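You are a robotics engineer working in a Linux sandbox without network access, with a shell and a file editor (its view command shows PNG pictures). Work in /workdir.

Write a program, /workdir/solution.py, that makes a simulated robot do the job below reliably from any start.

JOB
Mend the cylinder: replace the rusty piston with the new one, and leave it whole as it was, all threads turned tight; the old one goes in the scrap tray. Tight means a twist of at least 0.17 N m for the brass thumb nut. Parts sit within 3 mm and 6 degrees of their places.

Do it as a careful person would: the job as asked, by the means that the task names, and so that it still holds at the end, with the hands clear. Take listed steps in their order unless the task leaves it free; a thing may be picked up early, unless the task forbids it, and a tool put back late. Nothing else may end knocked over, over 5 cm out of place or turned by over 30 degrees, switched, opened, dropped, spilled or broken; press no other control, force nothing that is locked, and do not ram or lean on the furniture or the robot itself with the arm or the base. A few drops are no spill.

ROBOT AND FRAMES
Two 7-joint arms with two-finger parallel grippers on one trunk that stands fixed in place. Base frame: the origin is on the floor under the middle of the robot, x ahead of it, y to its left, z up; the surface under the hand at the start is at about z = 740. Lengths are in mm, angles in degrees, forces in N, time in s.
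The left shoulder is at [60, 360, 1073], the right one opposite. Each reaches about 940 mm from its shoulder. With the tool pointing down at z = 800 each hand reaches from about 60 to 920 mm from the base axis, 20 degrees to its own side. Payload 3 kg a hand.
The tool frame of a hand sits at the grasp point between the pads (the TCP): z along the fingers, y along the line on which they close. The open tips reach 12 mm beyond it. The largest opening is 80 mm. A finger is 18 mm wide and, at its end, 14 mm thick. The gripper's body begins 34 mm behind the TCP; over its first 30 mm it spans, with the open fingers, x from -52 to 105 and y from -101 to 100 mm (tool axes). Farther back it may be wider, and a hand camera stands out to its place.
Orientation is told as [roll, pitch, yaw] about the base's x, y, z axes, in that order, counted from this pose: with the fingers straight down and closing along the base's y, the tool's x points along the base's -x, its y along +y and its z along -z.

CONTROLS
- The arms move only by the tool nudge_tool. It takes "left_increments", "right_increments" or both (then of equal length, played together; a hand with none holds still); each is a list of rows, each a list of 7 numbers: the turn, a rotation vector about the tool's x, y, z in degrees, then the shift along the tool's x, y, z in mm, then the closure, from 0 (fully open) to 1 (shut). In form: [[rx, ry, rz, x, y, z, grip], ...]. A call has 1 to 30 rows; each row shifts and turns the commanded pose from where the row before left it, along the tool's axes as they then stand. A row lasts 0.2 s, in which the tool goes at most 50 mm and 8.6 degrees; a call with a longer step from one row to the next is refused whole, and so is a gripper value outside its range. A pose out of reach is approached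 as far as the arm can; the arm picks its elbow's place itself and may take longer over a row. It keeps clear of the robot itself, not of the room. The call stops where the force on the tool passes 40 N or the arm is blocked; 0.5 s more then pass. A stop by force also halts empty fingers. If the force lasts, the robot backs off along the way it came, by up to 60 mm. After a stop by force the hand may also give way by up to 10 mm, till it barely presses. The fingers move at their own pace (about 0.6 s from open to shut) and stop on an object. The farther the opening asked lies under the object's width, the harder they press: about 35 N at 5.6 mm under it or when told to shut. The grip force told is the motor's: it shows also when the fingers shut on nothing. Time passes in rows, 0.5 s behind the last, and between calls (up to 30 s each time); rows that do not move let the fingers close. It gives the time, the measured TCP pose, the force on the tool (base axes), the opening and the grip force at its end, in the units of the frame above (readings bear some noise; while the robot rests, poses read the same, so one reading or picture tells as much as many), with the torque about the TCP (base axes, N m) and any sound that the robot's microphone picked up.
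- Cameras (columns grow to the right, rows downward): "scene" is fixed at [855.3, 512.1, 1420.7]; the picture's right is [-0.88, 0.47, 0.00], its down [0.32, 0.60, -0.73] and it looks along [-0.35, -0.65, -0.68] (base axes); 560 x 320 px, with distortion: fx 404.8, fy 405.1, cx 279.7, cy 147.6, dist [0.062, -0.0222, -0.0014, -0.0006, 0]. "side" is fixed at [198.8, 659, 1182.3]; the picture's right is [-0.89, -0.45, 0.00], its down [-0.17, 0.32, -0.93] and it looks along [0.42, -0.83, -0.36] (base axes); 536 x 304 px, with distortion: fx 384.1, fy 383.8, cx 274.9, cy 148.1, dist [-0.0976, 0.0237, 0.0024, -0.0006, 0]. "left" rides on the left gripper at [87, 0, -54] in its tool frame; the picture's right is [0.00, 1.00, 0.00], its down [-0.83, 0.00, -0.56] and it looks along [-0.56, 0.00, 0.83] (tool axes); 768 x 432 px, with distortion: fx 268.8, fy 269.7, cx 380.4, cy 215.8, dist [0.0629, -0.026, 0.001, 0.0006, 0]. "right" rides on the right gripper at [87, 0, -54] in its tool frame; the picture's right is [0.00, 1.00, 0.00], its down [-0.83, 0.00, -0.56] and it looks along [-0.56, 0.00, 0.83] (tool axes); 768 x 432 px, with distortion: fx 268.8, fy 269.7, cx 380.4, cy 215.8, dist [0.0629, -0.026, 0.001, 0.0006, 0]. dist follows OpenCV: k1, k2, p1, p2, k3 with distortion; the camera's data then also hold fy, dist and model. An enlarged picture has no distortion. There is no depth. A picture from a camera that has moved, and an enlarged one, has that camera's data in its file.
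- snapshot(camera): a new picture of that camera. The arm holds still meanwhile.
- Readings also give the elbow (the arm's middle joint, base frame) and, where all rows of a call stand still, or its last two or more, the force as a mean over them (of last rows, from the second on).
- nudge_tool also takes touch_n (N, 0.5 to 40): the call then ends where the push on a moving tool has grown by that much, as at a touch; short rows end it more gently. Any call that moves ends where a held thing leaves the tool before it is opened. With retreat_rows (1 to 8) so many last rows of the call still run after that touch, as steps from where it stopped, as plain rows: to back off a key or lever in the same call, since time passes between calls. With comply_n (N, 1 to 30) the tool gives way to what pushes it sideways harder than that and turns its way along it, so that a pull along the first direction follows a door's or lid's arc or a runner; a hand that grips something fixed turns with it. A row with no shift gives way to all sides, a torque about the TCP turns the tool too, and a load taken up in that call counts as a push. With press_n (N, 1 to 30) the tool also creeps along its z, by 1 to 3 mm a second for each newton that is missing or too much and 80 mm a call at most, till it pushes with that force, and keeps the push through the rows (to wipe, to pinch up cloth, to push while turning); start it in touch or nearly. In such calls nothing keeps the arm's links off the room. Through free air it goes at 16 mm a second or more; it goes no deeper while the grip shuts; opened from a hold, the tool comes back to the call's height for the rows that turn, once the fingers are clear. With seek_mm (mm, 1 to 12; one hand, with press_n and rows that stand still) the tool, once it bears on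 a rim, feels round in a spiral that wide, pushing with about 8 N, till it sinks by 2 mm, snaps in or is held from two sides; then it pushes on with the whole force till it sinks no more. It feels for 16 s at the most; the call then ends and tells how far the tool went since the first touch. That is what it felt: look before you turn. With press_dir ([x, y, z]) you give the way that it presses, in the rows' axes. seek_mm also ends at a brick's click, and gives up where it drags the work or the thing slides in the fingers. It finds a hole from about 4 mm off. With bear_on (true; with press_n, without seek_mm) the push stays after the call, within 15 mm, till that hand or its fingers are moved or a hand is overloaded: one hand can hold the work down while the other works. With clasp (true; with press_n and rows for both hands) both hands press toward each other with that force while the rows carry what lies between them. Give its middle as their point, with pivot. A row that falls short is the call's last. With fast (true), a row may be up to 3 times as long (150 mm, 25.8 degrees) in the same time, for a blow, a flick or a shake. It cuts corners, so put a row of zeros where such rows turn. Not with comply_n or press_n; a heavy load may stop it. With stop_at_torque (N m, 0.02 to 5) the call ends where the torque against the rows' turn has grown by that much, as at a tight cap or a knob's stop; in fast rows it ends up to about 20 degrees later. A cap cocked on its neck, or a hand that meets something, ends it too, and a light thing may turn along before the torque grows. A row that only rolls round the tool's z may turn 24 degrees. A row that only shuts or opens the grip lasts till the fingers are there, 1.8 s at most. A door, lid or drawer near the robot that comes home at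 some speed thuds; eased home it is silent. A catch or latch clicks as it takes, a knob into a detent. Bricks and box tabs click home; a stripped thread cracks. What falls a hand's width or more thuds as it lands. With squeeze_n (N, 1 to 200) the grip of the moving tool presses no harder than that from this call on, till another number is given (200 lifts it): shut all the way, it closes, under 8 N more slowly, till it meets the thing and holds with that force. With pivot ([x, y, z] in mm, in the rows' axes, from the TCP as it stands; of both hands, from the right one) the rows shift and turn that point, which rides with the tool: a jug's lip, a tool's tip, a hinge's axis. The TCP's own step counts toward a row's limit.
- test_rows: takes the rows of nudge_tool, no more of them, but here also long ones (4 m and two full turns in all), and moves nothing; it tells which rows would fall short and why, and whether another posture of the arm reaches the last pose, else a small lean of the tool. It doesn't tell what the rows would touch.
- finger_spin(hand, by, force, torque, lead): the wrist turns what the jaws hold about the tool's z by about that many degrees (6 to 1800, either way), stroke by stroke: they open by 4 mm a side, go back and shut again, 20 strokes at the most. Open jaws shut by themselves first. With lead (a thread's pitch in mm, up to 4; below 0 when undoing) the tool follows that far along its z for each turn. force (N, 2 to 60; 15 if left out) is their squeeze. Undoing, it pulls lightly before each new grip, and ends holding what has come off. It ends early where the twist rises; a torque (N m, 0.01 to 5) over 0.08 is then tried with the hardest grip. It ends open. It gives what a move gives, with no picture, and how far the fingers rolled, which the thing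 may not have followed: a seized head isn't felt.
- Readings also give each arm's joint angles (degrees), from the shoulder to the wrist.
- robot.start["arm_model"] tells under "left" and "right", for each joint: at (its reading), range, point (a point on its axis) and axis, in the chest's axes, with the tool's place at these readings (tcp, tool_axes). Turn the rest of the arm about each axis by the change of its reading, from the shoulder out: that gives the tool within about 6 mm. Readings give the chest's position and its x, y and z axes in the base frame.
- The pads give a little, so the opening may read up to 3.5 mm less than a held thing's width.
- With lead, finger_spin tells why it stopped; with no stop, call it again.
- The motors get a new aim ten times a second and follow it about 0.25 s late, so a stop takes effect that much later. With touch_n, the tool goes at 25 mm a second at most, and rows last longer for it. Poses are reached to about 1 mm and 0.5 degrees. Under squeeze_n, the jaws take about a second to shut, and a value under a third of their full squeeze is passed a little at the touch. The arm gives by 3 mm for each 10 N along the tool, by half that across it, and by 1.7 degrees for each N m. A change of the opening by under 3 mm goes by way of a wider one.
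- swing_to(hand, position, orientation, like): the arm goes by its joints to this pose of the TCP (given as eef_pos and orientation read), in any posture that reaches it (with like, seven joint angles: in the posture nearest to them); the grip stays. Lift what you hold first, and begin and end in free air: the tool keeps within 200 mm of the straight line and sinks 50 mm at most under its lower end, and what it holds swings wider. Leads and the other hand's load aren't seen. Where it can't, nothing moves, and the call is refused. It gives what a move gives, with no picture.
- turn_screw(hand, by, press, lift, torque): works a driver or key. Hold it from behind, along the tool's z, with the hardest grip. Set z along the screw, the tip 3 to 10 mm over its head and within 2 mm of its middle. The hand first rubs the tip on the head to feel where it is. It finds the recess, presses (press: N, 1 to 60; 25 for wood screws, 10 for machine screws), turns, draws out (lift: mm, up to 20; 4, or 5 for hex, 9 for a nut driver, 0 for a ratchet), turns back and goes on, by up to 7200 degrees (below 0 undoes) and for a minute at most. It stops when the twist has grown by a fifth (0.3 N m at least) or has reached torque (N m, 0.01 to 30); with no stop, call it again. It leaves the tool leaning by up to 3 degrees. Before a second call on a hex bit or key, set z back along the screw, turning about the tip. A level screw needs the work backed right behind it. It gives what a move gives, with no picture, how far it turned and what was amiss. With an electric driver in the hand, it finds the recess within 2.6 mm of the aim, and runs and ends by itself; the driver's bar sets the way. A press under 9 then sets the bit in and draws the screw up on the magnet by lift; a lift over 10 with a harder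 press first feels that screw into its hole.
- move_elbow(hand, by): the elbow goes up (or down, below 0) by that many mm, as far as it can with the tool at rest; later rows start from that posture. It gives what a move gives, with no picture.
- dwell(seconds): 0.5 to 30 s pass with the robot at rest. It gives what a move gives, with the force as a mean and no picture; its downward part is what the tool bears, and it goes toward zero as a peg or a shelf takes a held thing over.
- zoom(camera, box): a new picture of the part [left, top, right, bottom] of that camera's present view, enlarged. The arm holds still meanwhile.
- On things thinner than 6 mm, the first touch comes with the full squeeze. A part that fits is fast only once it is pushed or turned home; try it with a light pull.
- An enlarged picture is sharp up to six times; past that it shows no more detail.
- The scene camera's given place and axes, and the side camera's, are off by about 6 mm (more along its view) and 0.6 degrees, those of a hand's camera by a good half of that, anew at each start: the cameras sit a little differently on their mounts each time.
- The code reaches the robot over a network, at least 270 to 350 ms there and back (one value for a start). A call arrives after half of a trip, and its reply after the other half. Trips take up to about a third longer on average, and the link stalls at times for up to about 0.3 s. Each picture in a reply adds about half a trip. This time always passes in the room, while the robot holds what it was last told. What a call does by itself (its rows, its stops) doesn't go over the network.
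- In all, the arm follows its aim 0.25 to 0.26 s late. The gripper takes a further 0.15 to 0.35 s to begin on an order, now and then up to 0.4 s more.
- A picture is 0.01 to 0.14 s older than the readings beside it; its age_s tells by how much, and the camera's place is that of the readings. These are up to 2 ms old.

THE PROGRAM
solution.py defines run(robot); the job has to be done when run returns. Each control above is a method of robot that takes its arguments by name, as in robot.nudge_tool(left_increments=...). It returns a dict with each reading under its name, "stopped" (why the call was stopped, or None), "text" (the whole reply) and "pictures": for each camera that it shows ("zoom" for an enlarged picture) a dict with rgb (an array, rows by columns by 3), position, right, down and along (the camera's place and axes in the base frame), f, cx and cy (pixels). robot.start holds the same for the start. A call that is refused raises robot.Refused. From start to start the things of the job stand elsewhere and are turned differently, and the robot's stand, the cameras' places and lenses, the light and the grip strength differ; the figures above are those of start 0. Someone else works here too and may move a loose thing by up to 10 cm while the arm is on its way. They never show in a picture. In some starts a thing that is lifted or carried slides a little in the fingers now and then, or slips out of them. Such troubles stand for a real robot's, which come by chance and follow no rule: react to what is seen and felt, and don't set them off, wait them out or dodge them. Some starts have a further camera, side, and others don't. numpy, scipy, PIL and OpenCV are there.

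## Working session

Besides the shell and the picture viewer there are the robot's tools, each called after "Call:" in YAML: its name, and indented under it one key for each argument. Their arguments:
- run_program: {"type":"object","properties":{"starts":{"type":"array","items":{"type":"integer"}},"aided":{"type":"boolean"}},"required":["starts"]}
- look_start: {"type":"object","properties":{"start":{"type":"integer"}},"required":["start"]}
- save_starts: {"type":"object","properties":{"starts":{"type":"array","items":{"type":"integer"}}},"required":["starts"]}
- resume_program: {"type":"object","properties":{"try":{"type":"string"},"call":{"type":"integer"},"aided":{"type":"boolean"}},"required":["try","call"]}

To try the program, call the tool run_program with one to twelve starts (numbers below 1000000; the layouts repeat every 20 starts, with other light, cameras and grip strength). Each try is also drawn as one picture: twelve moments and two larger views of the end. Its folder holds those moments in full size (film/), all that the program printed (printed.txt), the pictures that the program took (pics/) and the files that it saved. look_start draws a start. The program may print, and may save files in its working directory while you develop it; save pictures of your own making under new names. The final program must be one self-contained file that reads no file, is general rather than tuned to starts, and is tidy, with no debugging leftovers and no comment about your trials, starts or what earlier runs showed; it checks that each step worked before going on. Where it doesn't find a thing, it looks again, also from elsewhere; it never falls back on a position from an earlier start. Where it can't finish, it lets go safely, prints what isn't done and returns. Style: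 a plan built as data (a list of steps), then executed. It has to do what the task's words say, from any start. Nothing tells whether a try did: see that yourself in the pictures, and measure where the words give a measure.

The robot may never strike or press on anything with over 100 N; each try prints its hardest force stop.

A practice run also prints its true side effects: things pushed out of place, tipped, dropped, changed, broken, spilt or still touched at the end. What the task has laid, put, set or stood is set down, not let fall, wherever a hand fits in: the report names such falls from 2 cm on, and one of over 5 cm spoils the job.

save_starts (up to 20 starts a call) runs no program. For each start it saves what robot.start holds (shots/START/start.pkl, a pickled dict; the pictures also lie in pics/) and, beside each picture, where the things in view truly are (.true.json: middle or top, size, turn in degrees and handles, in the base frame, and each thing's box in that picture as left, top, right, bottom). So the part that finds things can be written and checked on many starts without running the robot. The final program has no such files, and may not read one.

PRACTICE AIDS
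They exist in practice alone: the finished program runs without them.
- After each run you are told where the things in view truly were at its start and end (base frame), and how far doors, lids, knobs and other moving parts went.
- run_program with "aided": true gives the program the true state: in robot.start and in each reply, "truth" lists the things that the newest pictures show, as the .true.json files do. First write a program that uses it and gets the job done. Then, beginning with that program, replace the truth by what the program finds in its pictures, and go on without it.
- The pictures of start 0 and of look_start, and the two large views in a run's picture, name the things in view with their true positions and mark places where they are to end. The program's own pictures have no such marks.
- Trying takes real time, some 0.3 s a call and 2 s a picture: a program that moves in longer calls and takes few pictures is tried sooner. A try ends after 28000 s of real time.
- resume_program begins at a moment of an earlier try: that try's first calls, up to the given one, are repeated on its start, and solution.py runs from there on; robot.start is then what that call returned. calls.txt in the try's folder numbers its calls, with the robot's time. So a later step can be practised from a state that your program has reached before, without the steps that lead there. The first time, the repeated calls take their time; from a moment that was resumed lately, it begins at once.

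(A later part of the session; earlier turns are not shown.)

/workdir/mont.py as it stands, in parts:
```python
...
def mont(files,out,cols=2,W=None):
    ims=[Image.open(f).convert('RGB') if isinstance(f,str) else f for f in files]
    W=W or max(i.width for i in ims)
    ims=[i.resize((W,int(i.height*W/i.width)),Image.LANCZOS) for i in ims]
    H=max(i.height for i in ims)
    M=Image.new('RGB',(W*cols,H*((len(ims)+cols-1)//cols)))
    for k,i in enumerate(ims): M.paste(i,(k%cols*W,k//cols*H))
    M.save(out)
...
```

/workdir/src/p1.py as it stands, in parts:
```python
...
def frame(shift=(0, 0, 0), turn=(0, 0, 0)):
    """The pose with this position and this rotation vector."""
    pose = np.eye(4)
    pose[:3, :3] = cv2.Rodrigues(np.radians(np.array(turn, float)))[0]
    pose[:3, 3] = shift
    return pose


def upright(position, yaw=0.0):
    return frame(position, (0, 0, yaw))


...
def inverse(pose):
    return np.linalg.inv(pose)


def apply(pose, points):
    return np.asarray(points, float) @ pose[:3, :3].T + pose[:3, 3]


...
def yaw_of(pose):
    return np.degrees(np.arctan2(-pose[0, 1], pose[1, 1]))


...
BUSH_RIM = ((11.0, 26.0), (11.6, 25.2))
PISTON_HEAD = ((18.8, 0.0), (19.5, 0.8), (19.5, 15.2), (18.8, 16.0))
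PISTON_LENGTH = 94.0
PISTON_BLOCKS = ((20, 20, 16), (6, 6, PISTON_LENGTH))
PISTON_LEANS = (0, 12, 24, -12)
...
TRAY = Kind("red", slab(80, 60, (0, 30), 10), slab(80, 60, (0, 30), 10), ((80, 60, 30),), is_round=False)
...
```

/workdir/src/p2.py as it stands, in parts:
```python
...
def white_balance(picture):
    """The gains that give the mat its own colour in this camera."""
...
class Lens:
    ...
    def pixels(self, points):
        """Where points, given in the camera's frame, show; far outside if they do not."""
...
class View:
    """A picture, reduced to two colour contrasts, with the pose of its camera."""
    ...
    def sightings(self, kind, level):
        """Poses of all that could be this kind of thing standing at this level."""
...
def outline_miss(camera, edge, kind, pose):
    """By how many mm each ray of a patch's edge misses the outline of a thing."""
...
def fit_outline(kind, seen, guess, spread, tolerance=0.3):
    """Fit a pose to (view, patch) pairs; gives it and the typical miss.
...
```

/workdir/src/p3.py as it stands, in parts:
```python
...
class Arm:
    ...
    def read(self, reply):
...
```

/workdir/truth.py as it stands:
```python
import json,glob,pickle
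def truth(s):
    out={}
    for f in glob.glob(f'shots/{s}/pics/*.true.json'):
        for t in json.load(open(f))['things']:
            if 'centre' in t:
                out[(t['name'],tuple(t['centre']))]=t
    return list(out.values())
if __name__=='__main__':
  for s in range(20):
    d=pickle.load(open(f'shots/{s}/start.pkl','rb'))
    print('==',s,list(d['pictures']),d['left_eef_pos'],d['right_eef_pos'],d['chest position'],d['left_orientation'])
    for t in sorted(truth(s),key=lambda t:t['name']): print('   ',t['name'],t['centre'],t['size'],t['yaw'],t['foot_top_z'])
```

```bash
cd /workdir; python3 truth.py | head -60; cat dev/lib0.py; cat dev/e5.py; cat runs/007_start0/printed.txt | cut -c1-260 | head -120
```

```text
== 0 ['scene', 'right', 'left', 'side'] [478.5, 186.7, 1027.7] [501.8, -244.7, 1019.3] [-0.1, 0.0, 1073.0] [0.0, 0.0, 0.0]
    brass thumb nut [525.0, 75.0, 855.0] [25.0, 25.0, 15.0] -100.0 [848.0, 863.0]
    brass thumb nut [510.0, -11.0, 855.0] [25.0, 25.0, 15.0] -100.0 [848.0, 863.0]
    cylinder cover [517.0, 32.0, 841.0] [116.0, 50.0, 26.0] -100.0 [828.0, 854.0]
    cylinder service board [555.0, 31.0, 746.0] [800.0, 320.0, 12.0] -87.0 [740.0, 752.0]
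    demonstration cylinder [517.0, 32.0, 805.0] [160.0, 120.0, 107.0] -100.0 [752.0, 859.0]
    new piston [601.0, 180.0, 799.0] [39.0, 39.0, 94.0] 34.0 [752.0, 846.0]
    rusty piston [517.0, 32.0, 833.0] [39.0, 39.0, 94.0] -100.0 [786.0, 880.0]
    scrap tray [628.0, -216.0, 767.0] [160.0, 120.0, 30.0] -87.0 [752.0, 782.0]
== 1 ['scene', 'right', 'left', 'side'] [530.2, 163.9, 1060.8] [620.8, -222.9, 1043.3] [0.1, 0.1, 1073.0] [0.0, 0.0, 0.0]
    brass thumb nut [646.0, 49.0, 855.0] [25.0, 25.0, 15.0] -65.0 [848.0, 863.0]
    brass thumb nut [683.0, -30.0, 855.0] [25.0, 25.0, 15.0] -65.0 [848.0, 863.0]
    cylinder cover [665.0, 10.0, 841.0] [116.0, 50.0, 26.0] -65.0 [828.0, 854.0]
    cylinder service board [701.0, 9.0, 746.0] [800.0, 320.0, 12.0] -91.0 [740.0, 752.0]
    demonstration cylinder [665.0, 10.0, 805.0] [160.0, 120.0, 107.0] -65.0 [752.0, 859.0]
    new piston [843.0, 146.0, 799.0] [39.0, 39.0, 94.0] -16.0 [752.0, 846.0]
    rusty piston [665.0, 10.0, 833.0] [39.0, 39.0, 94.0] -65.0 [786.0, 880.0]
    scrap tray [757.0, -242.0, 767.0] [160.0, 120.0, 30.0] -91.0 [752.0, 782.0]
== 2 ['scene', 'right', 'left', 'side'] [477.0, 191.3, 1113.2] [562.0, -272.2, 1122.7] [0.0, 0.0, 1072.9] [0.0, 0.0, 0.0]
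    brass thumb nut [674.0, 37.0, 855.0] [25.0, 25.0, 15.0] -123.0 [848.0, 863.0]
    brass thumb nut [626.0, -37.0, 855.0] [25.0, 25.0, 15.0] -123.0 [848.0, 863.0]
    cylinder cover [650.0, 0.0, 841.0] [116.0, 50.0, 26.0] -123.0 [828.0, 854.0]
    cylinder service board [649.0, 14.0, 746.0] [800.0, 320.0, 12.0] -89.0 [740.0, 752.0]
    demonstration cylinder [650.0, 0.0, 805.0] [160.0, 120.0, 107.0] -123.0 [752.0, 859.0]
    new piston [678.0, 280.0, 799.0] [39.0, 39.0, 94.0] -33.0 [752.0, 846.0]
    rusty piston [650.0, 0.0, 833.0] [39.0, 39.0, 94.0] -123.0 [786.0, 880.0]
    scrap tray [713.0, -235.0, 767.0] [160.0, 120.0, 30.0] -89.0 [752.0, 782.0]
== 3 ['scene', 'right', 'left', 'side'] [560.4, 241.9, 1080.7] [571.5, -187.9, 1086.8] [0.1, 0.0, 1073.1] [0.0, 0.0, 0.0]
    brass thumb nut [487.0, 109.0, 855.0] [25.0, 25.0, 15.0] -89.0 [848.0, 863.0]
    brass thumb nut [488.0, 21.0, 855.0] [25.0, 25.0, 15.0] -89.0 [848.0, 863.0]
    cylinder cover [488.0, 65.0, 841.0] [116.0, 50.0, 26.0] -89.0 [828.0, 854.0]
    cylinder leaflet [817.0, 206.0, 873.0] [420.0, 193.0, 265.0] -90.0 [740.0, 1005.0]
    cylinder service board [499.0, -22.0, 746.0] [800.0, 320.0, 12.0] -89.0 [740.0, 752.0]
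    demonstration cylinder [488.0, 65.0, 805.0] [160.0, 120.0, 107.0] -89.0 [752.0, 859.0]
    new piston [607.0, 26.0, 799.0] [39.0, 39.0, 94.0] 174.0 [752.0, 846.0]
    rusty piston [488.0, 65.0, 833.0] [39.0, 39.0, 94.0] -89.0 [786.0, 880.0]
    scrap tray [565.0, -270.0, 767.0] [160.0, 120.0, 30.0] -89.0 [752.0, 782.0]
== 4 ['scene', 'right', 'left', 'side'] [603.2, 97.5, 1114.0] [481.7, -400.8, 1032.3] [0.1, -0.0, 1073.0] [0.0, 0.0, 0.0]
    brass thumb nut [503.0, -85.0, 855.0] [25.0, 25.0, 15.0] -100.0 [848.0, 863.0]
    brass thumb nut [487.0, -171.0, 855.0] [25.0, 25.0, 15.0] -100.0 [848.0, 863.0]
    cylinder cover [495.0, -128.0, 841.0] [116.0, 50.0, 26.0] -100.0 [828.0, 854.0]
    cylinder leaflet [824.0, -84.0, 873.0] [420.0, 193.0, 265.0] -75.0 [740.0, 1005.0]
    cylinder service board [486.0, -84.0, 746.0] [800.0, 320.0, 12.0] -90.0 [740.0, 752.0]
    demonstration cylinder [495.0, -128.0, 805.0] [160.0, 120.0, 107.0] -100.0 [752.0, 859.0]
    new piston [625.0, -89.0, 799.0] [39.0, 39.0, 94.0] -173.0 [752.0, 846.0]
    rusty piston [495.0, -128.0, 833.0] [39.0, 39.0, 94.0] -100.0 [786.0, 880.0]
    scrap tray [547.0, -334.0, 767.0] [160.0, 120.0, 30.0] -90.0 [752.0, 782.0]
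== 5 ['scene', 'right', 'left', 'side'] [515.1, 178.9, 1094.3] [548.4, -248.9, 1080.3] [-0.2, 0.1, 1072.9] [0.0, 0.0, 0.0]
    brass thumb nut [522.0, 50.0, 855.0] [25.0, 25.0, 15.0] -59.0 [848.0, 863.0]
    brass thumb nut [567.0, -26.0, 855.0] [25.0, 25.0, 15.0] -59.0 [848.0, 863.0]
    cylinder cover [545.0, 12.0, 841.0] [116.0, 50.0, 26.0] -59.0 [828.0, 854.0]
    cylinder service board [556.0, -24.0, 746.0] [800.0, 320.0, 12.0] -89.0 [740.0, 752.0]
    demonstration cylinder [545.0, 12.0, 805.0] [160.0, 120.0, 107.0] -59.0 [752.0, 859.0]
    new piston [702.0, -30.0, 799.0] [39.0, 39.0, 94.0] 45.0 [752.0, 846.0]
    rusty piston [545.0, 12.0, 833.0] [39.0, 39.0, 94.0] -59.0 [786.0, 880.0]
    scrap tray [622.0, -273.0, 767.0] [160.0, 120.0, 30.0] -89.0 [752.0, 782.0]
== 6 ['scene', 'right', 'left', 'side'] [492.4, 400.8, 1080.2] [587.6, 15.3, 1025.3] [-0.1, -0.0, 1072.9] [0.0, 0.0, 0.0]
    brass thumb nut [548.0, 284.0, 855.0] [25.0, 25.0, 15.0] -99.0 [848.0, 863.0]
    brass thumb nut [534.0, 197.0, 855.0] [25.0, 25.0, 15.0] -99.0 [848.0, 863.0]
    cylinder cover [541.0, 241.0, 841.0] [116.0, 50.0, 26.0] -99.0 [828.0, 854.0]
import numpy as np, pickle, cv2
from scipy.spatial.transform import Rotation as Rot
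R0=np.diag([-1.,1,-1])
np.set_printoptions(precision=2,suppress=True,linewidth=160)
def down(yaw,pitch=0,roll=0): return Rot.from_euler('xyz',[roll,pitch,yaw],degrees=True).as_matrix()@R0
class Arm:
    def __init__(s,robot,hand):
        s.r=robot; s.h=hand; s.last=robot.start; s.take(robot.start); s.cp,s.cR=s.p.copy(),s.R.copy(); s.grip=0.; s.log=[]
    def take(s,d):
        if s.h+'_eef_pos' not in d: return d
        s.last=d; s.p=np.array(d[s.h+'_eef_pos']); o=d[s.h+'_orientation']; s.R=down(o[2],o[1],o[0]); return d
    def show(s,tag):
        d=s.last;h=s.h
        print(tag,'t',d['time'],'p',s.p,'err',s.p-s.cp,'o',d[h+'_orientation'],'F',d[h+'_ft_force'],'T',d[h+'_wrist_torque'],'open',d[h+'_opening'],'gf',d[h+'_grip_force'],'stop',d['stopped'],'pics',list(d.get('pictures',{})))
    def rows(s,p,R,step=40,ang=8):
        rv=Rot.from_matrix(s.cR.T@R).as_rotvec()
        n=int(max(1,np.ceil(np.linalg.norm(p-s.cp)/step),np.ceil(np.degrees(np.linalg.norm(rv))/ang)))
        out=[];Rc=s.cR
        for i in range(n):
            out.append([*map(float,np.degrees(rv)/n),*map(float,Rc.T@(p-s.cp)/n),s.grip]); Rc=Rc@Rot.from_rotvec(rv/n).as_matrix()
        return out
    def nudge(s,rows,**k):
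        return s.take(s.r.nudge_tool(**{s.h+'_increments':rows},**k))
    def go(s,p,R=None,step=40,tag='go',**k):
        p=np.array(p,float);R=s.cR if R is None else R
        rows=s.rows(p,R,step)
        for i in range(0,len(rows),30): d=s.nudge(rows[i:i+30],**k)
        s.cp,s.cR=p,R; s.show(tag)
        if d['stopped']: s.sync()
        return d
    def sync(s): s.cp,s.cR=s.p.copy(),s.R.copy()
    def jaws(s,mm,**k):
        s.grip=float(1-mm/80); d=s.nudge([[0,0,0,0,0,0,s.grip]],**k); s.show('jaws'); return d
    def zoomat(s,P,half,tag=''):
        C=s.p+s.R@np.array([87,0,-54.]); A=s.R@np.array([[0,1,0],[-.827,0,-.562],[-.562,0,.827]]).T
        q=A.T@(np.array(P)-C); f=269; u,v=384+f*q[0]/q[2],216+f*q[1]/q[2]; w=f*half/q[2]
        box=[int(max(0,u-w)),int(max(0,v-w*.5625)),int(min(767,u+w)),int(min(431,v+w*.5625))]
        d=s.r.zoom(camera=s.h,box=box); s.log.append((tag,s.p.copy(),s.R.copy(),d['pictures']['zoom'])); return d
def thing(robot,name): return [t for t in robot.start['truth'] if t['name']==name and 'centre' in t]
def run(robot):
    a=Arm(robot,'right'); a.grip=1.
    def j7(): return a.last['right_joint angles'][6]
    def roll(deg,g,st=24):
        n=int(np.ceil(abs(deg)/st)); return [[0,0,deg/n,0,0,0,g]]*n
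    op=1-34/80
    def still(g,n=1): return [[0,0,0,0,0,0,g]]*n
    def tr(name): print('   ',[(t['centre'],t['yaw'],t['tilt']) for t in a.last.get('truth',[]) if name in t['name'] and 'centre' in t])
    def snap(tag):
        d=robot.snapshot(camera='right'); a.log.append((tag,a.p.copy(),a.R.copy(),d['pictures']['right']))
    def touch(mm,n=3):
        d=a.nudge([[0,0,0,0,0,1.5,a.grip]]*int(mm/1.5),touch_n=n); a.sync(); a.show('touch')
    a.go([509.7,-11.3,900]); 
    a.go([480,-80,900],down(150)); a.go([450,-130,900],down(60)); a.go([450,-130,900],down(0)); a.go([450,-130,773]); touch(12); a.jaws(40); a.go([450,-130,900]); a.zoomat([450,-130,765],40,'nutmat'); tr('nut')
    a.go([524.8,75.4,910],down(-45)); a.go([524.8,75.4,863],step=20)
    for i in range(10):
        d=a.nudge(still(1)+roll(-288,1)+[[0,0,0,0,0,-2.8,1]]+still(1,3),squeeze_n=25); print(d.get('right_mean force'),a.p,j7())
        if i>1 and abs(d['right_mean force'][2])<1.5: break
        d=a.nudge([[0,0,0,0,0,2,1]]+still(op)+roll(288,op))
    a.sync(); a.grip=1; a.go([524.8,75.4,920]); a.zoomat(a.p,40,'nuthand')
    a.go([500,0,920],down(150)); a.go([450,-130,920],down(60)); a.go([450,-190,900],down(0)); a.go([450,-190,773]); touch(12); a.jaws(40); a.go([450,-190,930])
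    C=np.array([517.2,31.9,0])
    a.go(C+[0,0,940],down(0)); a.zoomat(C+[0,0,850],80,'nonuts'); a.grip=1-66/80
    a.go(C+[0,0,910],down(80.15)); a.zoomat(C+[0,0,850],80,'nonuts'); a.go(C+[0,0,850],step=15); a.jaws(0,squeeze_n=200); snap('covergrip'); tr('cover')
    a.go(C+[0,0,860],step=3); a.go(C+[0,0,925],step=15); tr('cover'); tr('rusty'); snap('coverhand'); a.zoomat(a.p+[0,0,-5],65,'coverhand')
    d=robot.zoom(camera='side',box=[220,90,330,250])
    a.go([470,200,925]); a.go([470,200,780]); touch(12); a.jaws(66); a.go([470,200,900]); a.zoomat([470,200,770],80,'covermat'); tr('cover')
    a.go(C+[0,0,940],down(0)); snap('bare'); a.zoomat(C+[0,0,830],85,'withrusty'); a.grip=1-30/80
    a.go(C+[0,0,900],down(80.15)); a.go(C+[0,0,868],step=15); a.jaws(0); a.go(C+[0,0,878],step=3); a.go(C+[0,0,960],step=15); tr('rusty'); snap('rustyhand'); a.zoomat(a.p+[0,0,-45],70,'rustyhand')
    a.go([628,-216,960],down(0)); a.go([628,-216,844]); touch(12); a.jaws(40); a.go([628,-216,920]); a.zoomat([628,-216,790],110,'tray'); tr('rusty')
    a.go(C+[0,0,940],down(0)); a.zoomat(C+[0,0,820],100,'bare')
    a.go(C+[0,0,900],down(0)); a.zoomat(C+[0,0,840],70,'bare')
    a.go(C+[40,0,920],down(0,25)); a.zoomat(C+[0,0,840],70,'bare')
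    a.go([601,180,900],down(0)); a.zoomat([601,180,790],60,'new')
    pickle.dump(a.log,open('log.pkl','wb'))
go t 99.7 p [509.3 -10.8 899.8] err [-0.4  0.5 -0.2] o [0.2, 0.0, -122.8] F [0.5, -0.8, -1.0] T [0.04, 0.01, 0.0] open 24.0 gf 17.5 stop None pics []
go t 102.7 p [478.9 -81.2 901.5] err [-1.1 -1.2  1.5] o [-0.2, -0.1, 150.1] F [0.0, -0.3, 0.3] T [-0.02, 0.03, 0.03] open 24.0 gf 17.3 stop None pics []
go t 106.0 p [ 450.  -129.9  900.3] err [0.  0.1 0.3] o [0.0, 0.0, 60.4] F [0.4, -0.2, -1.0] T [0.01, 0.0, 0.01] open 24.0 gf 16.9 stop None pics []
go t 108.5 p [ 450.5 -130.4  900.6] err [ 0.5 -0.4  0.6] o [0.0, -0.1, 0.3] F [0.4, -0.4, 0.2] T [-0.04, -0.01, 0.0] open 24.0 gf 17.4 stop None pics []
go t 110.1 p [ 450.1 -130.7  771.9] err [ 0.1 -0.7 -1.1] o [0.2, 0.0, -0.2] F [0.0, -0.4, -0.8] T [-0.03, -0.02, 0.02] open 24.0 gf 17.8 stop None pics []
touch t 112.3 p [ 449.9 -130.5  767. ] err [0. 0. 0.] o [0.1, 0.0, -0.2] F [-0.4, 0.0, 0.6] T [0.02, -0.04, 0.0] open 24.0 gf 17.1 stop stopped in row 7 (right hand): the force on the tool changed by as much as was asked; the commanded pose now lies on the row
jaws t 113.5 p [ 450.  -130.5  767. ] err [0.1 0.  0. ] o [0.1, 0.0, -0.2] F [-0.4, -0.4, -0.3] T [-0.01, 0.0, -0.03] open 39.9 gf 0.0 stop None pics []
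go t 115.2 p [ 450.7 -130.3  898.3] err [ 0.7 -0.3 -1.7] o [0.2, 0.0, -0.2] F [0.3, -0.1, -0.4] T [0.03, 0.04, 0.0] open 39.9 gf 0.0 stop None pics []
    [([525.0, 75.0, 855.0], -100.0, 0), ([449.0, -130.0, 759.0], 165.0, 0)]
go t 117.8 p [523.6  75.4 907.9] err [-1.2  0.  -2.1] o [-0.1, 0.0, -45.1] F [-1.0, 0.1, 0.1] T [-0.02, -0.05, 0.01] open 39.9 gf 0.2 stop None pics []
go t 119.2 p [523.9  76.  862.5] err [-0.9  0.6 -0.5] o [0.1, 0.1, -44.9] F [0.1, 0.0, 0.5] T [-0.02, 0.0, 0.04] open 39.9 gf 0.1 stop None pics []
[5.28, 4.38, -5.03] [525.   76.  863.1] -164.8
[3.1, 0.8, -4.55] [524.9  76.  863.6] -164.8
[-0.18, 0.71, -5.27] [525.   76.  864.5] -164.4
[3.55, 4.15, -2.83] [524.9  75.9 866.6] -164.5
[1.4, 3.19, -4.21] [524.6  76.  866.6] -164.6
[-0.01, 0.6, -5.09] [524.4  75.5 867.1] -164.5
[-0.27, 0.91, -5.44] [524.7  75.4 868.3] -164.5
[2.13, -1.18, -1.01] [524.2  75.9 870.4] -164.3
go t 189.4 p [525.6  75.5 921.2] err [0.8 0.1 1.2] o [0.0, 0.1, -117.0] F [0.2, -0.9, -0.4] T [-0.02, 0.02, -0.02] open 24.5 gf 20.3 stop None pics []
go t 193.2 p [500.3  -0.3 920.9] err [ 0.3 -0.3  0.9] o [0.1, -0.1, 150.1] F [0.2, -0.2, -1.0] T [0.02, 0.01, 0.0] open 24.5 gf 21.2 stop None pics []
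go t 196.4 p [ 450.7 -129.8  920.7] err [0.7 0.2 0.7] o [0.1, 0.5, 60.1] F [0.9, -0.5, -0.7] T [0.03, -0.01, 0.02] open 24.5 gf 20.5 stop None pics []
go t 198.8 p [ 450.9 -190.7  901.6] err [ 0.9 -0.7  1.6] o [0.0, 0.3, 0.0] F [0.6, 0.0, 0.3] T [0.07, 0.0, 0.0] open 24.5 gf 20.6 stop None pics []
go t 200.8 p [ 449.9 -191.9  772.8] err [-0.1 -1.9 -0.2] o [-0.2, 0.1, 0.1] F [-0.4, -0.4, -1.0] T [-0.01, -0.03, 0.01] open 24.5 gf 20.3 stop None pics []
touch t 203.1 p [ 450.6 -190.3  765.6] err [0. 0. 0.] o [-0.2, 0.1, 0.1] F [0.0, 0.1, -0.2] T [-0.02, -0.01, 0.0] open 24.5 gf 20.6 stop stopped in row 7 (right hand): the force on the tool changed by as much as was asked; the commanded pose now lies on the ro
jaws t 204.5 p [ 450.6 -190.3  765.6] err [0. 0. 0.] o [-0.2, 0.1, 0.1] F [0.4, -0.2, 0.2] T [-0.03, 0.0, -0.01] open 40.7 gf 0.0 stop None pics []
go t 206.6 p [ 449.3 -190.4  930.9] err [-0.7 -0.4  0.9] o [-0.1, 0.2, 0.0] F [0.4, -0.1, 0.0] T [-0.04, -0.04, 0.02] open 40.7 gf 0.1 stop None pics []
go t 209.5 p [515.9  30.6 940.1] err [-1.3 -1.3  0.1] o [0.0, 0.2, 0.0] F [0.1, -0.5, 0.2] T [-0.02, 0.0, -0.01] open 40.7 gf 0.2 stop None pics []
go t 213.8 p [517.4  31.5 910.7] err [ 0.2 -0.4  0.7] o [-0.1, -0.2, 80.1] F [0.2, 0.0, 0.6] T [0.0, 0.0, -0.01] open 66.1 gf 0.0 stop None pics []
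go t 216.0 p [517.2  31.8 850. ] err [ 0.  -0.1  0. ] o [0.1, 0.0, 80.1] F [0.3, 1.3, 0.3] T [-0.04, 0.04, 0.02] open 66.1 gf 0.1 stop None pics []
jaws t 217.9 p [517.1  31.8 849.9] err [-0.1 -0.1 -0.1] o [0.2, 0.0, 80.1] F [0.8, -0.1, 0.1] T [-0.01, -0.04, 0.01] open 49.6 gf 35.0 stop None pics []
    [([517.0, 31.0, 841.0], -100.0, 0)]
go t 220.1 p [516.9  31.9 860.4] err [-0.3  0.   0.4] o [0.2, 0.0, 80.1] F [0.5, 0.3, -1.9] T [0.0, -0.01, 0.02] open 49.6 gf 35.5 stop None pics []
go t 221.9 p [517.7  31.2 924.4] err [ 0.5 -0.7 -0.6] o [0.2, 0.1, 80.1] F [0.2, 1.1, -3.0] T [0.01, -0.01, 0.02] open 49.6 gf 35.2 stop None pics []
    [([518.0, 31.0, 916.0], -100.0, 0)]
    [([517.0, 32.0, 833.0], -100.0, 0)]
go t 225.3 p [469.6 199.6 925.8] err [-0.4 -0.4  0.8] o [0.1, 0.0, 80.0] F [0.8, 0.3, -1.8] T [0.01, 0.02, 0.0] open 49.6 gf 34.9 stop None pics []
go t 227.0 p [468.5 199.3 780. ] err [-1.5 -0.7  0. ] o [0.1, -0.1, 80.1] F [0.1, 0.8, -2.2] T [0.05, -0.02, -0.01] open 49.6 gf 35.0 stop None pics []
touch t 229.1 p [469.8 199.6 773.8] err [0. 0. 0.] o [0.2, 0.0, 80.1] F [0.4, -0.4, -2.6] T [0.01, 0.0, -0.02] open 49.6 gf 35.0 stop stopped in row 7 (right hand): the force on the tool changed by as much as was asked; the commanded pose now lies on the row's
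jaws t 230.4 p [469.8 199.8 774.1] err [0.  0.2 0.3] o [0.2, 0.0, 80.1] F [0.4, 0.0, -0.1] T [0.01, 0.01, 0.02] open 65.8 gf 0.0 stop None pics []
go t 232.0 p [469.5 199.3 900.8] err [-0.5 -0.7  0.8] o [0.1, 0.0, 80.1] F [-0.2, -0.8, -0.4] T [-0.06, -0.03, 0.03] open 65.8 gf 0.1 stop None pics []
    [([469.0, 199.0, 765.0], -100.0, 0)]
go t 235.6 p [516.8  32.5 940.4] err [-0.4  0.6  0.4] o [-0.1, 0.2, -0.3] F [-0.9, 0.5, -1.2] T [-0.04, -0.01, 0.01] open 65.8 gf 0.0 stop None pics []
go t 239.6 p [516.9  33.2 902.4] err [-0.3  1.3  2.4] o [0.0, 0.3, 80.3] F [0.8, 0.2, 0.6] T [-0.04, 0.05, 0.0] open 29.6 gf 0.2 stop None pics []
go t 241.1 p [518.   32.3 870.8] err [0.8 0.4 2.8] o [0.0, 0.2, 80.1] F [-0.6, 0.4, -0.1] T [-0.01, -0.01, 0.0] open 29.6 gf 0.2 stop None pics []
jaws t 242.5 p [517.8  32.3 870.7] err [0.6 0.4 2.7] o [0.0, 0.3, 80.1] F [0.2, -0.1, 0.5] T [0.0, 0.01, 0.01] open 11.3 gf 34.9 stop None pics []
go t 244.1 p [516.5  32.5 881. ] err [-0.7  0.6  3. ] o [0.0, 0.2, 80.0] F [0.6, -0.6, -1.2] T [0.02, -0.03, 0.01] open 11.3 gf 35.2 stop None pics []
go t 246.2 p [516.7  32.6 960.5] err [-0.5  0.7  0.5] o [0.1, 0.3, 80.1] F [-0.8, -0.5, -1.3] T [-0.06, -0.03, 0.04] open 11.2 gf 34.9 stop None pics []
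    [([516.0, 32.0, 923.0], -100.0, 0)]
go t 250.2 p [ 627.3 -215.3  963.2] err [-0.7  0.7  3.2] o [-0.2, -0.2, 0.2] F [0.3, 0.5, -1.0] T [-0.04, 0.01, 0.01] open 11.2 gf 35.7 stop None pics []
go t 251.7 p [ 626.8 -216.1  845.9] err [-1.2 -0.1  1.9] o [-0.3, -0.3, 0.3] F [-0.9, -0.9, -0.7] T [0.03, 0.0, -0.01] open 11.2 gf 35.3 stop None pics []
touch t 253.8 p [ 627.9 -215.5  840.4] err [0. 0. 0.] o [-0.3, -0.3, 0.3] F [0.4, 0.6, -1.1] T [-0.02, 0.02, -0.01] open 11.3 gf 35.0 stop stopped in row 6 (right hand): the force on the tool changed by as much as was asked; the commanded pose now lies on the 
jaws t 255.2 p [ 627.6 -215.8  840.4] err [-0.3 -0.3  0. ] o [-0.2, -0.3, 0.3] F [0.0, 0.7, 0.8] T [0.01, 0.01, -0.02] open 40.2 gf 0.1 stop None pics []
go t 256.5 p [ 628.2 -217.1  920.9] err [ 0.2 -1.1  0.9] o [0.1, -0.1, -0.2] F [0.4, 0.6, -0.7] T [0.02, 0.0, 0.02] open 40.2 gf 0.0 stop None pics []
    [([627.0, -216.0, 803.0], -179.0, 0)]
go t 259.2 p [518.1  32.4 940.3] err [0.9 0.5 0.3] o [0.0, 0.2, -0.4] F [1.0, -0.2, -0.3] T [0.04, 0.02, 0.0] open 40.2 gf 0.0 stop None pics []
go t 260.9 p [518.3  32.2 899. ] err [ 1.1  0.3 -1. ] o [0.2, 0.3, -0.4] F [0.4, 0.4, -0.8] T [0.02, -0.03, 0.02] open 40.2 gf 0.0 stop None pics []
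go t 263.2 p [558.2  30.5 919.8] err [ 1.  -1.4 -0.2] o [0.2, 25.1, 0.0] F [1.2, -0.9, -0.5] T [0.02, 0.04, 0.01] open 40.2 gf 0.1 stop None pics []
go t 265.4 p [602.4 179.1 901.8] err [ 1.4 -0.9  1.8] o [0.0, 0.5, -0.3] F [0.6, -1.0, 0.3] T [0.05, 0.04, 0.0] open 40.2 gf 0.0 stop None pics []
```

View /workdir/start0/pics/000_scene.png

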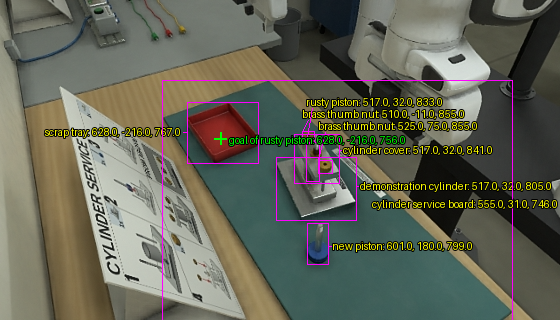

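```bash
cd /workdir; cat mont.py; python3 - <<'E'
import pickle
from mont import mont
from PIL import Image
L=pickle.load(open('runs/007_start0/log.pkl','rb'))
print([(i,l[0],l[3]['rgb'].shape) for i,l in enumerate(L)])
mont([Image.fromarray(l[3]['rgb']) for l in L],'my/l7.png',4,480)
E
python3 truth.py | grep -E "==|new piston|demonstration|tray|leaflet|board"| awk '{$1=$1};1' | cut -c1-110 | sed -n 20,140p
```

```text
import sys
from PIL import Image
def mont(files,out,cols=2,W=None):
    ims=[Image.open(f).convert('RGB') if isinstance(f,str) else f for f in files]
    W=W or max(i.width for i in ims)
    ims=[i.resize((W,int(i.height*W/i.width)),Image.LANCZOS) for i in ims]
    H=max(i.height for i in ims)
    M=Image.new('RGB',(W*cols,H*((len(ims)+cols-1)//cols)))
    for k,i in enumerate(ims): M.paste(i,(k%cols*W,k//cols*H))
    M.save(out)
if __name__=='__main__':
    mont(sys.argv[4:],sys.argv[1],int(sys.argv[2]),int(sys.argv[3]))
[(0, 'nutmat', (435, 768, 3)), (1, 'nuthand', (435, 768, 3)), (2, 'nonuts', (435, 768, 3)), (3, 'nonuts', (435, 768, 3)), (4, 'covergrip', (432, 768, 3)), (5, 'coverhand', (432, 768, 3)), (6, 'coverhand', (435, 768, 3)), (7, 'covermat', (435, 768, 3)), (8, 'bare', (432, 768, 3)), (9, 'withrusty', (435, 768, 3)), (10, 'rustyhand', (432, 768, 3)), (11, 'rustyhand', (435, 768, 3)), (12, 'tray', (435, 768, 3)), (13, 'bare', (435, 768, 3)), (14, 'bare', (435, 768, 3)), (15, 'bare', (435, 768, 3)), (16, 'new', (435, 768, 3))]
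new piston [607.0, 26.0, 799.0] [39.0, 39.0, 94.0] 174.0 [752.0, 846.0]
scrap tray [565.0, -270.0, 767.0] [160.0, 120.0, 30.0] -89.0 [752.0, 782.0]
== 4 ['scene', 'right', 'left', 'side'] [603.2, 97.5, 1114.0] [481.7, -400.8, 1032.3] [0.1, -0.0, 1073.0] [0.0
cylinder leaflet [824.0, -84.0, 873.0] [420.0, 193.0, 265.0] -75.0 [740.0, 1005.0]
cylinder service board [486.0, -84.0, 746.0] [800.0, 320.0, 12.0] -90.0 [740.0, 752.0]
demonstration cylinder [495.0, -128.0, 805.0] [160.0, 120.0, 107.0] -100.0 [752.0, 859.0]
new piston [625.0, -89.0, 799.0] [39.0, 39.0, 94.0] -173.0 [752.0, 846.0]
scrap tray [547.0, -334.0, 767.0] [160.0, 120.0, 30.0] -90.0 [752.0, 782.0]
== 5 ['scene', 'right', 'left', 'side'] [515.1, 178.9, 1094.3] [548.4, -248.9, 1080.3] [-0.2, 0.1, 1072.9] [0.
cylinder service board [556.0, -24.0, 746.0] [800.0, 320.0, 12.0] -89.0 [740.0, 752.0]
demonstration cylinder [545.0, 12.0, 805.0] [160.0, 120.0, 107.0] -59.0 [752.0, 859.0]
new piston [702.0, -30.0, 799.0] [39.0, 39.0, 94.0] 45.0 [752.0, 846.0]
scrap tray [622.0, -273.0, 767.0] [160.0, 120.0, 30.0] -89.0 [752.0, 782.0]
== 6 ['scene', 'right', 'left', 'side'] [492.4, 400.8, 1080.2] [587.6, 15.3, 1025.3] [-0.1, -0.0, 1072.9] [0.0
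cylinder leaflet [813.0, 34.0, 873.0] [420.0, 193.0, 265.0] -91.0 [740.0, 1005.0]
cylinder service board [495.0, 165.0, 746.0] [800.0, 320.0, 12.0] -88.0 [740.0, 752.0]
demonstration cylinder [541.0, 241.0, 805.0] [160.0, 120.0, 107.0] -99.0 [752.0, 859.0]
new piston [598.0, 386.0, 799.0] [39.0, 39.0, 94.0] -10.0 [752.0, 846.0]
scrap tray [565.0, -82.0, 767.0] [160.0, 120.0, 30.0] -88.0 [752.0, 782.0]
== 7 ['scene', 'right', 'left', 'side'] [467.2, 233.4, 1062.2] [553.4, -137.8, 1124.5] [0.0, 0.1, 1073.1] [0.0
cylinder service board [586.0, 92.0, 746.0] [800.0, 320.0, 12.0] -89.0 [740.0, 752.0]
demonstration cylinder [549.0, 111.0, 805.0] [160.0, 120.0, 107.0] -137.0 [752.0, 859.0]
new piston [742.0, 182.0, 799.0] [39.0, 39.0, 94.0] -107.0 [752.0, 846.0]
scrap tray [649.0, -158.0, 767.0] [160.0, 120.0, 30.0] -89.0 [752.0, 782.0]
== 8 ['scene', 'right', 'left', 'side'] [476.0, 299.0, 1057.6] [585.3, -210.8, 1125.1] [-0.0, 0.2, 1072.9] [0.
cylinder service board [655.0, 130.0, 746.0] [800.0, 320.0, 12.0] -88.0 [740.0, 752.0]
demonstration cylinder [701.0, 59.0, 805.0] [160.0, 120.0, 107.0] -89.0 [752.0, 859.0]
new piston [636.0, 357.0, 799.0] [39.0, 39.0, 94.0] -27.0 [752.0, 846.0]
scrap tray [723.0, -118.0, 767.0] [160.0, 120.0, 30.0] -88.0 [752.0, 782.0]
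== 9 ['scene', 'right', 'left', 'side'] [405.3, 65.2, 1088.7] [401.8, -333.0, 1087.2] [0.0, -0.0, 1073.1] [0.0
cylinder service board [490.0, -96.0, 746.0] [800.0, 320.0, 12.0] -88.0 [740.0, 752.0]
demonstration cylinder [461.0, -138.0, 805.0] [160.0, 120.0, 107.0] -85.0 [752.0, 859.0]
new piston [602.0, 4.0, 799.0] [39.0, 39.0, 94.0] -50.0 [752.0, 846.0]
scrap tray [558.0, -344.0, 767.0] [160.0, 120.0, 30.0] -88.0 [752.0, 782.0]
== 10 ['scene', 'right', 'left', 'side'] [498.2, 225.2, 1035.0] [556.4, -292.2, 1063.8] [-0.0, -0.1, 1072.9] [
cylinder leaflet [845.0, -81.0, 873.0] [420.0, 193.0, 265.0] -83.0 [740.0, 1005.0]
cylinder service board [500.0, -48.0, 746.0] [800.0, 320.0, 12.0] -88.0 [740.0, 752.0]
demonstration cylinder [528.0, -7.0, 805.0] [160.0, 120.0, 107.0] -123.0 [752.0, 859.0]
new piston [524.0, 248.0, 799.0] [39.0, 39.0, 94.0] -93.0 [752.0, 846.0]
scrap tray [569.0, -296.0, 767.0] [160.0, 120.0, 30.0] -88.0 [752.0, 782.0]
== 11 ['scene', 'right', 'left', 'side'] [467.1, 367.1, 1113.9] [646.8, -105.7, 1093.1] [-0.0, 0.0, 1072.8] [0
cylinder leaflet [961.0, 7.0, 873.0] [420.0, 193.0, 265.0] -81.0 [740.0, 1005.0]
cylinder service board [654.0, 180.0, 746.0] [800.0, 320.0, 12.0] -91.0 [740.0, 752.0]
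demonstration cylinder [669.0, 157.0, 805.0] [160.0, 120.0, 107.0] -139.0 [752.0, 859.0]
new piston [677.0, 300.0, 799.0] [39.0, 39.0, 94.0] -17.0 [752.0, 846.0]
scrap tray [711.0, -70.0, 767.0] [160.0, 120.0, 30.0] -91.0 [752.0, 782.0]
== 12 ['scene', 'right', 'left', 'side'] [484.7, 296.2, 1119.9] [592.1, -183.6, 1034.6] [-0.2, -0.2, 1073.1] [
cylinder service board [657.0, 123.0, 746.0] [800.0, 320.0, 12.0] -89.0 [740.0, 752.0]
demonstration cylinder [682.0, 80.0, 805.0] [160.0, 120.0, 107.0] -88.0 [752.0, 859.0]
new piston [631.0, 253.0, 799.0] [39.0, 39.0, 94.0] -146.0 [752.0, 846.0]
scrap tray [724.0, -125.0, 767.0] [160.0, 120.0, 30.0] -89.0 [752.0, 782.0]
== 13 ['scene', 'right', 'left', 'side'] [554.6, 250.1, 1093.2] [483.3, -265.3, 1068.1] [-0.1, -0.1, 1072.8] [
cylinder service board [591.0, -157.0, 746.0] [800.0, 320.0, 12.0] -88.0 [740.0, 752.0]
demonstration cylinder [552.0, 22.0, 805.0] [160.0, 120.0, 107.0] -90.0 [752.0, 859.0]
new piston [656.0, -114.0, 799.0] [39.0, 39.0, 94.0] 105.0 [752.0, 846.0]
scrap tray [682.0, -291.0, 767.0] [160.0, 120.0, 30.0] -126.0 [752.0, 782.0]
== 14 ['scene', 'right', 'left', 'side'] [483.8, 217.7, 1087.8] [508.5, -213.1, 1035.9] [-0.1, -0.0, 1072.9] [
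cylinder service board [585.0, -9.0, 746.0] [800.0, 320.0, 12.0] -91.0 [740.0, 752.0]
demonstration cylinder [610.0, 3.0, 805.0] [160.0, 120.0, 107.0] -96.0 [752.0, 859.0]
new piston [742.0, 115.0, 799.0] [39.0, 39.0, 94.0] -80.0 [752.0, 846.0]
scrap tray [639.0, -260.0, 767.0] [160.0, 120.0, 30.0] -91.0 [752.0, 782.0]
== 15 ['scene', 'right', 'left', 'side'] [563.0, 217.7, 1046.7] [498.2, -135.7, 1085.2] [0.0, -0.1, 1073.0] [0
cylinder leaflet [872.0, 98.0, 873.0] [420.0, 193.0, 265.0] -81.0 [740.0, 1005.0]
cylinder service board [535.0, 16.0, 746.0] [800.0, 320.0, 12.0] -92.0 [740.0, 752.0]
demonstration cylinder [529.0, 38.0, 805.0] [160.0, 120.0, 107.0] -79.0 [752.0, 859.0]
new piston [751.0, 163.0, 778.0] [39.0, 39.0, 94.0] 22.0 [735.0, 821.0]
scrap tray [588.0, -235.0, 767.0] [160.0, 120.0, 30.0] -92.0 [752.0, 782.0]
== 16 ['scene', 'right', 'left', 'side'] [527.0, 225.7, 1069.5] [511.3, -178.7, 1063.1] [0.1, -0.0, 1073.0] [0
cylinder service board [598.0, -6.0, 746.0] [800.0, 320.0, 12.0] -89.0 [740.0, 752.0]
demonstration cylinder [619.0, 4.0, 805.0] [160.0, 120.0, 107.0] -91.0 [752.0, 859.0]
new piston [556.0, 162.0, 799.0] [39.0, 39.0, 94.0] -71.0 [752.0, 846.0]
scrap tray [665.0, -254.0, 767.0] [160.0, 120.0, 30.0] -89.0 [752.0, 782.0]
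== 17 ['scene', 'right', 'left', 'side'] [564.3, 389.7, 1095.8] [406.1, -60.3, 1075.9] [-0.1, 0.1, 1073.0] [0.
cylinder service board [655.0, 157.0, 746.0] [800.0, 320.0, 12.0] -89.0 [740.0, 752.0]
demonstration cylinder [667.0, 205.0, 805.0] [160.0, 120.0, 107.0] -47.0 [752.0, 859.0]
new piston [765.0, 428.0, 799.0] [39.0, 39.0, 94.0] 94.0 [752.0, 846.0]
scrap tray [721.0, -91.0, 767.0] [160.0, 120.0, 30.0] -89.0 [752.0, 782.0]
== 18 ['scene', 'right', 'left', 'side'] [661.6, 149.4, 1126.3] [516.9, -376.8, 1046.8] [-0.1, 0.0, 1072.8] [0
cylinder service board [591.0, -87.0, 746.0] [800.0, 320.0, 12.0] -91.0 [740.0, 752.0]
demonstration cylinder [645.0, -144.0, 805.0] [160.0, 120.0, 107.0] -79.0 [752.0, 859.0]
new piston [753.0, 36.0, 799.0] [39.0, 39.0, 94.0] -77.0 [752.0, 846.0]
scrap tray [646.0, -338.0, 767.0] [160.0, 120.0, 30.0] -91.0 [752.0, 782.0]
== 19 ['scene', 'right', 'left', 'side'] [568.1, 29.4, 1107.9] [484.0, -333.6, 1125.2] [0.0, -0.1, 1073.3] [0.
cylinder leaflet [875.0, -131.0, 873.0] [420.0, 193.0, 265.0] -84.0 [740.0, 1005.0]
cylinder service board [535.0, -84.0, 746.0] [800.0, 320.0, 12.0] -88.0 [740.0, 752.0]
demonstration cylinder [514.0, -139.0, 805.0] [160.0, 120.0, 107.0] -112.0 [752.0, 859.0]
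new piston [753.0, -40.0, 778.0] [39.0, 39.0, 94.0] -121.0 [732.0, 823.0]
scrap tray [603.0, -332.0, 767.0] [160.0, 120.0, 30.0] -88.0 [752.0, 782.0]
```

View /workdir/my/l7.png

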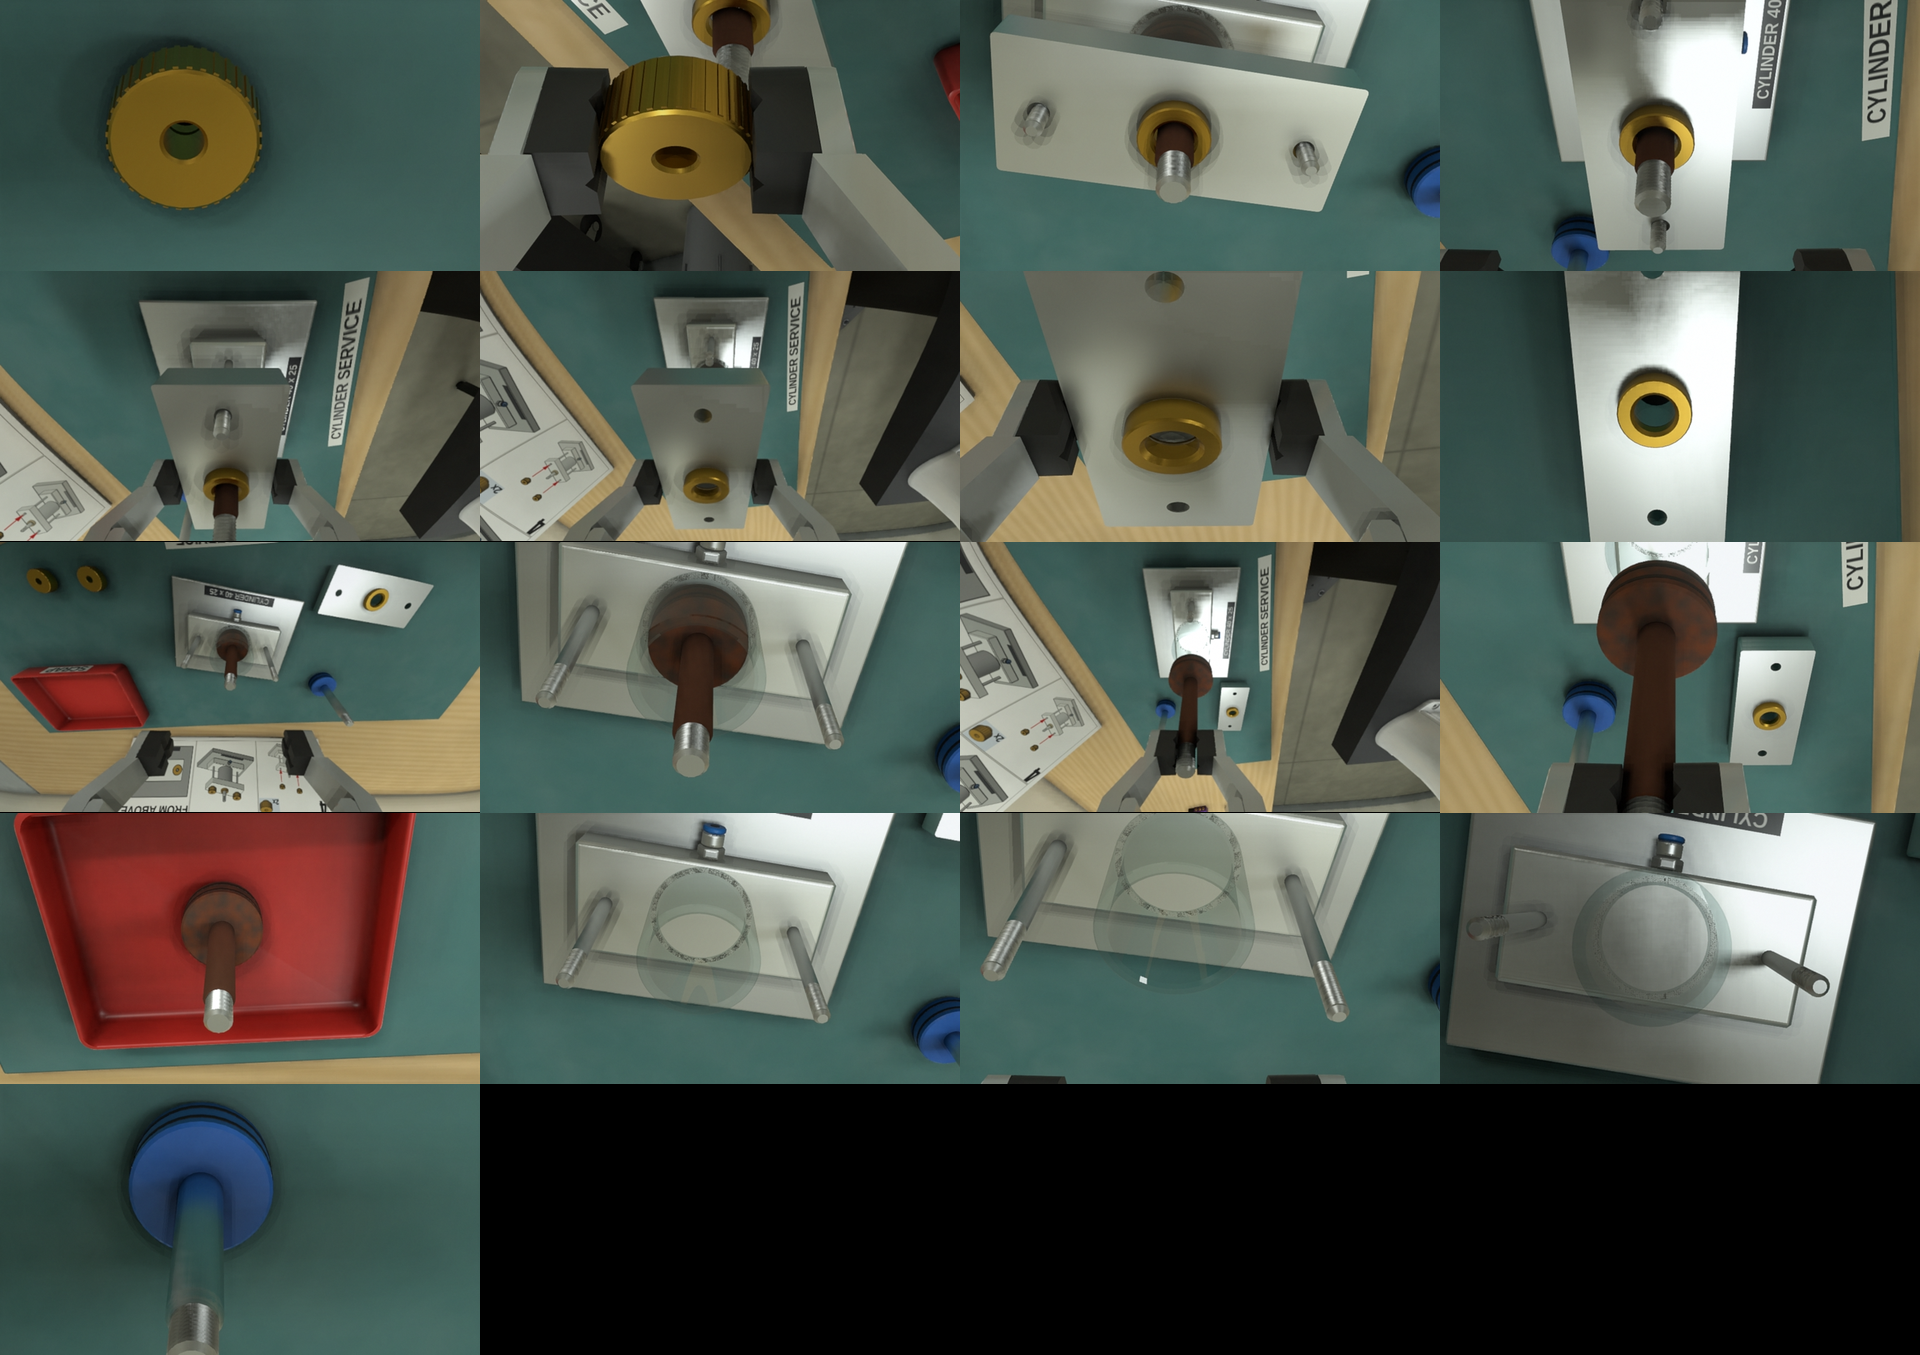

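```bash
cd /workdir; sed -i 's/(19.5, 15.2), (18.8, 16.0))/(19.5, 16.2), (18.8, 17.0))/; s/((20, 20, 16), (6, 6/((20, 20, 17), (6, 6/' src/p1.py; cat > t7.py <<'E'
exec(open('src/p1.py').read()+open('src/p2.py').read())
import pickle,time
from PIL import Image
np.set_printoptions(precision=2,suppress=True,linewidth=160)
L=pickle.load(open('runs/007_start0/log.pkl','rb'))
M=frame(); M[:3,:3]=np.array([[0,1,0],[-.827,0,-.5622],[-.5622,0,.827]]).T
corr=frame(M[:3,:3].T@[-.865,6.035,1.874],[.313,.129,-.044])
g=white_balance(L[8][3]); print(g)
v=View(L[8][3],g,corr)
im=L[8][3]['rgb'].copy()
for P,p in v.sightings(TRAY,752):
    print(P[:3,3],len(p.edge),p.whole)
    for q in v.lens.pixels(np.c_[p.edge,np.ones(len(p.edge))]): cv2.circle(im,tuple(int(a) for a in q),1,(255,255,0))
for q in v.lens.pixels(apply(inverse(v.pose)@upright((628,-216,752),93),TRAY.hull)): cv2.circle(im,tuple(int(a) for a in q),0,(0,255,255))
print(outline_miss(v.pose,p.edge,TRAY,upright((628,-216,752),93)))
for y in (0,60,120): q,m=fit_outline(TRAY,[(v,p)],P@upright((0,0,0),y),(50,50,0,0,0,90),1); print('tray',q[:3,3],yaw_of(q),m)
Image.fromarray(im[150:,:400]).resize((1200,846)).save('my/t.png')
E
python3 t7.py
```

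```text
[0.99 1.   1.04]
[ 621.61 -222.35  752.  ] 137 True
[-3.22 -4.29 -4.28 -4.27 -4.27 -4.26 -4.25 -5.11 -4.83 -4.55 -4.26 -3.97 -3.94 -2.53 -2.09 -0.68 -1.19 -0.72 -0.24 -0.38  0.42  0.31  1.13  1.06 -0.19 -1.49
 -1.21 -1.8  -1.5  -2.06 -2.61 -2.28 -2.78 -2.88 -2.19 -2.28 -2.36 -2.42 -1.71 -1.76 -1.81 -1.85 -1.88 -1.15 -1.18 -1.21 -1.23 -1.25 -1.27 -0.53 -1.01 -1.63
 -1.74 -2.38 -2.45 -2.43 -2.4  -2.37 -2.34 -2.31 -2.28 -2.26 -2.23 -3.26 -3.23 -3.2  -3.17 -3.15 -3.12 -3.09 -4.13 -4.1  -4.07 -4.04 -4.02 -3.99 -3.96 -4.99
 -4.96 -4.69 -4.38 -4.08 -3.77 -3.46 -4.22 -3.91 -3.6  -3.29 -2.98 -2.67 -3.42 -3.11 -2.8  -2.48 -2.17 -2.55 -1.43 -1.23 -1.95 -1.76 -2.48 -2.28 -3.93 -4.4
 -4.97 -4.58 -4.18 -4.74 -4.35 -4.9  -4.5  -4.1  -4.65 -4.25 -4.79 -4.38 -3.98 -4.52 -4.11 -4.64 -4.23 -4.76 -4.35 -3.93 -4.47 -5.   -4.31 -3.59 -3.3  -3.13
 -3.25 -3.25 -3.24 -3.24 -3.24 -3.23 -3.23]
tray [ 603.15 -204.61  752.  ] 4.442340415966605 20.75081204789539
tray [ 618.57 -211.63  752.  ] 62.446162117060005 11.886438842639741
tray [ 615.11 -224.47  752.  ] 119.18021904309526 13.782020379673735
```

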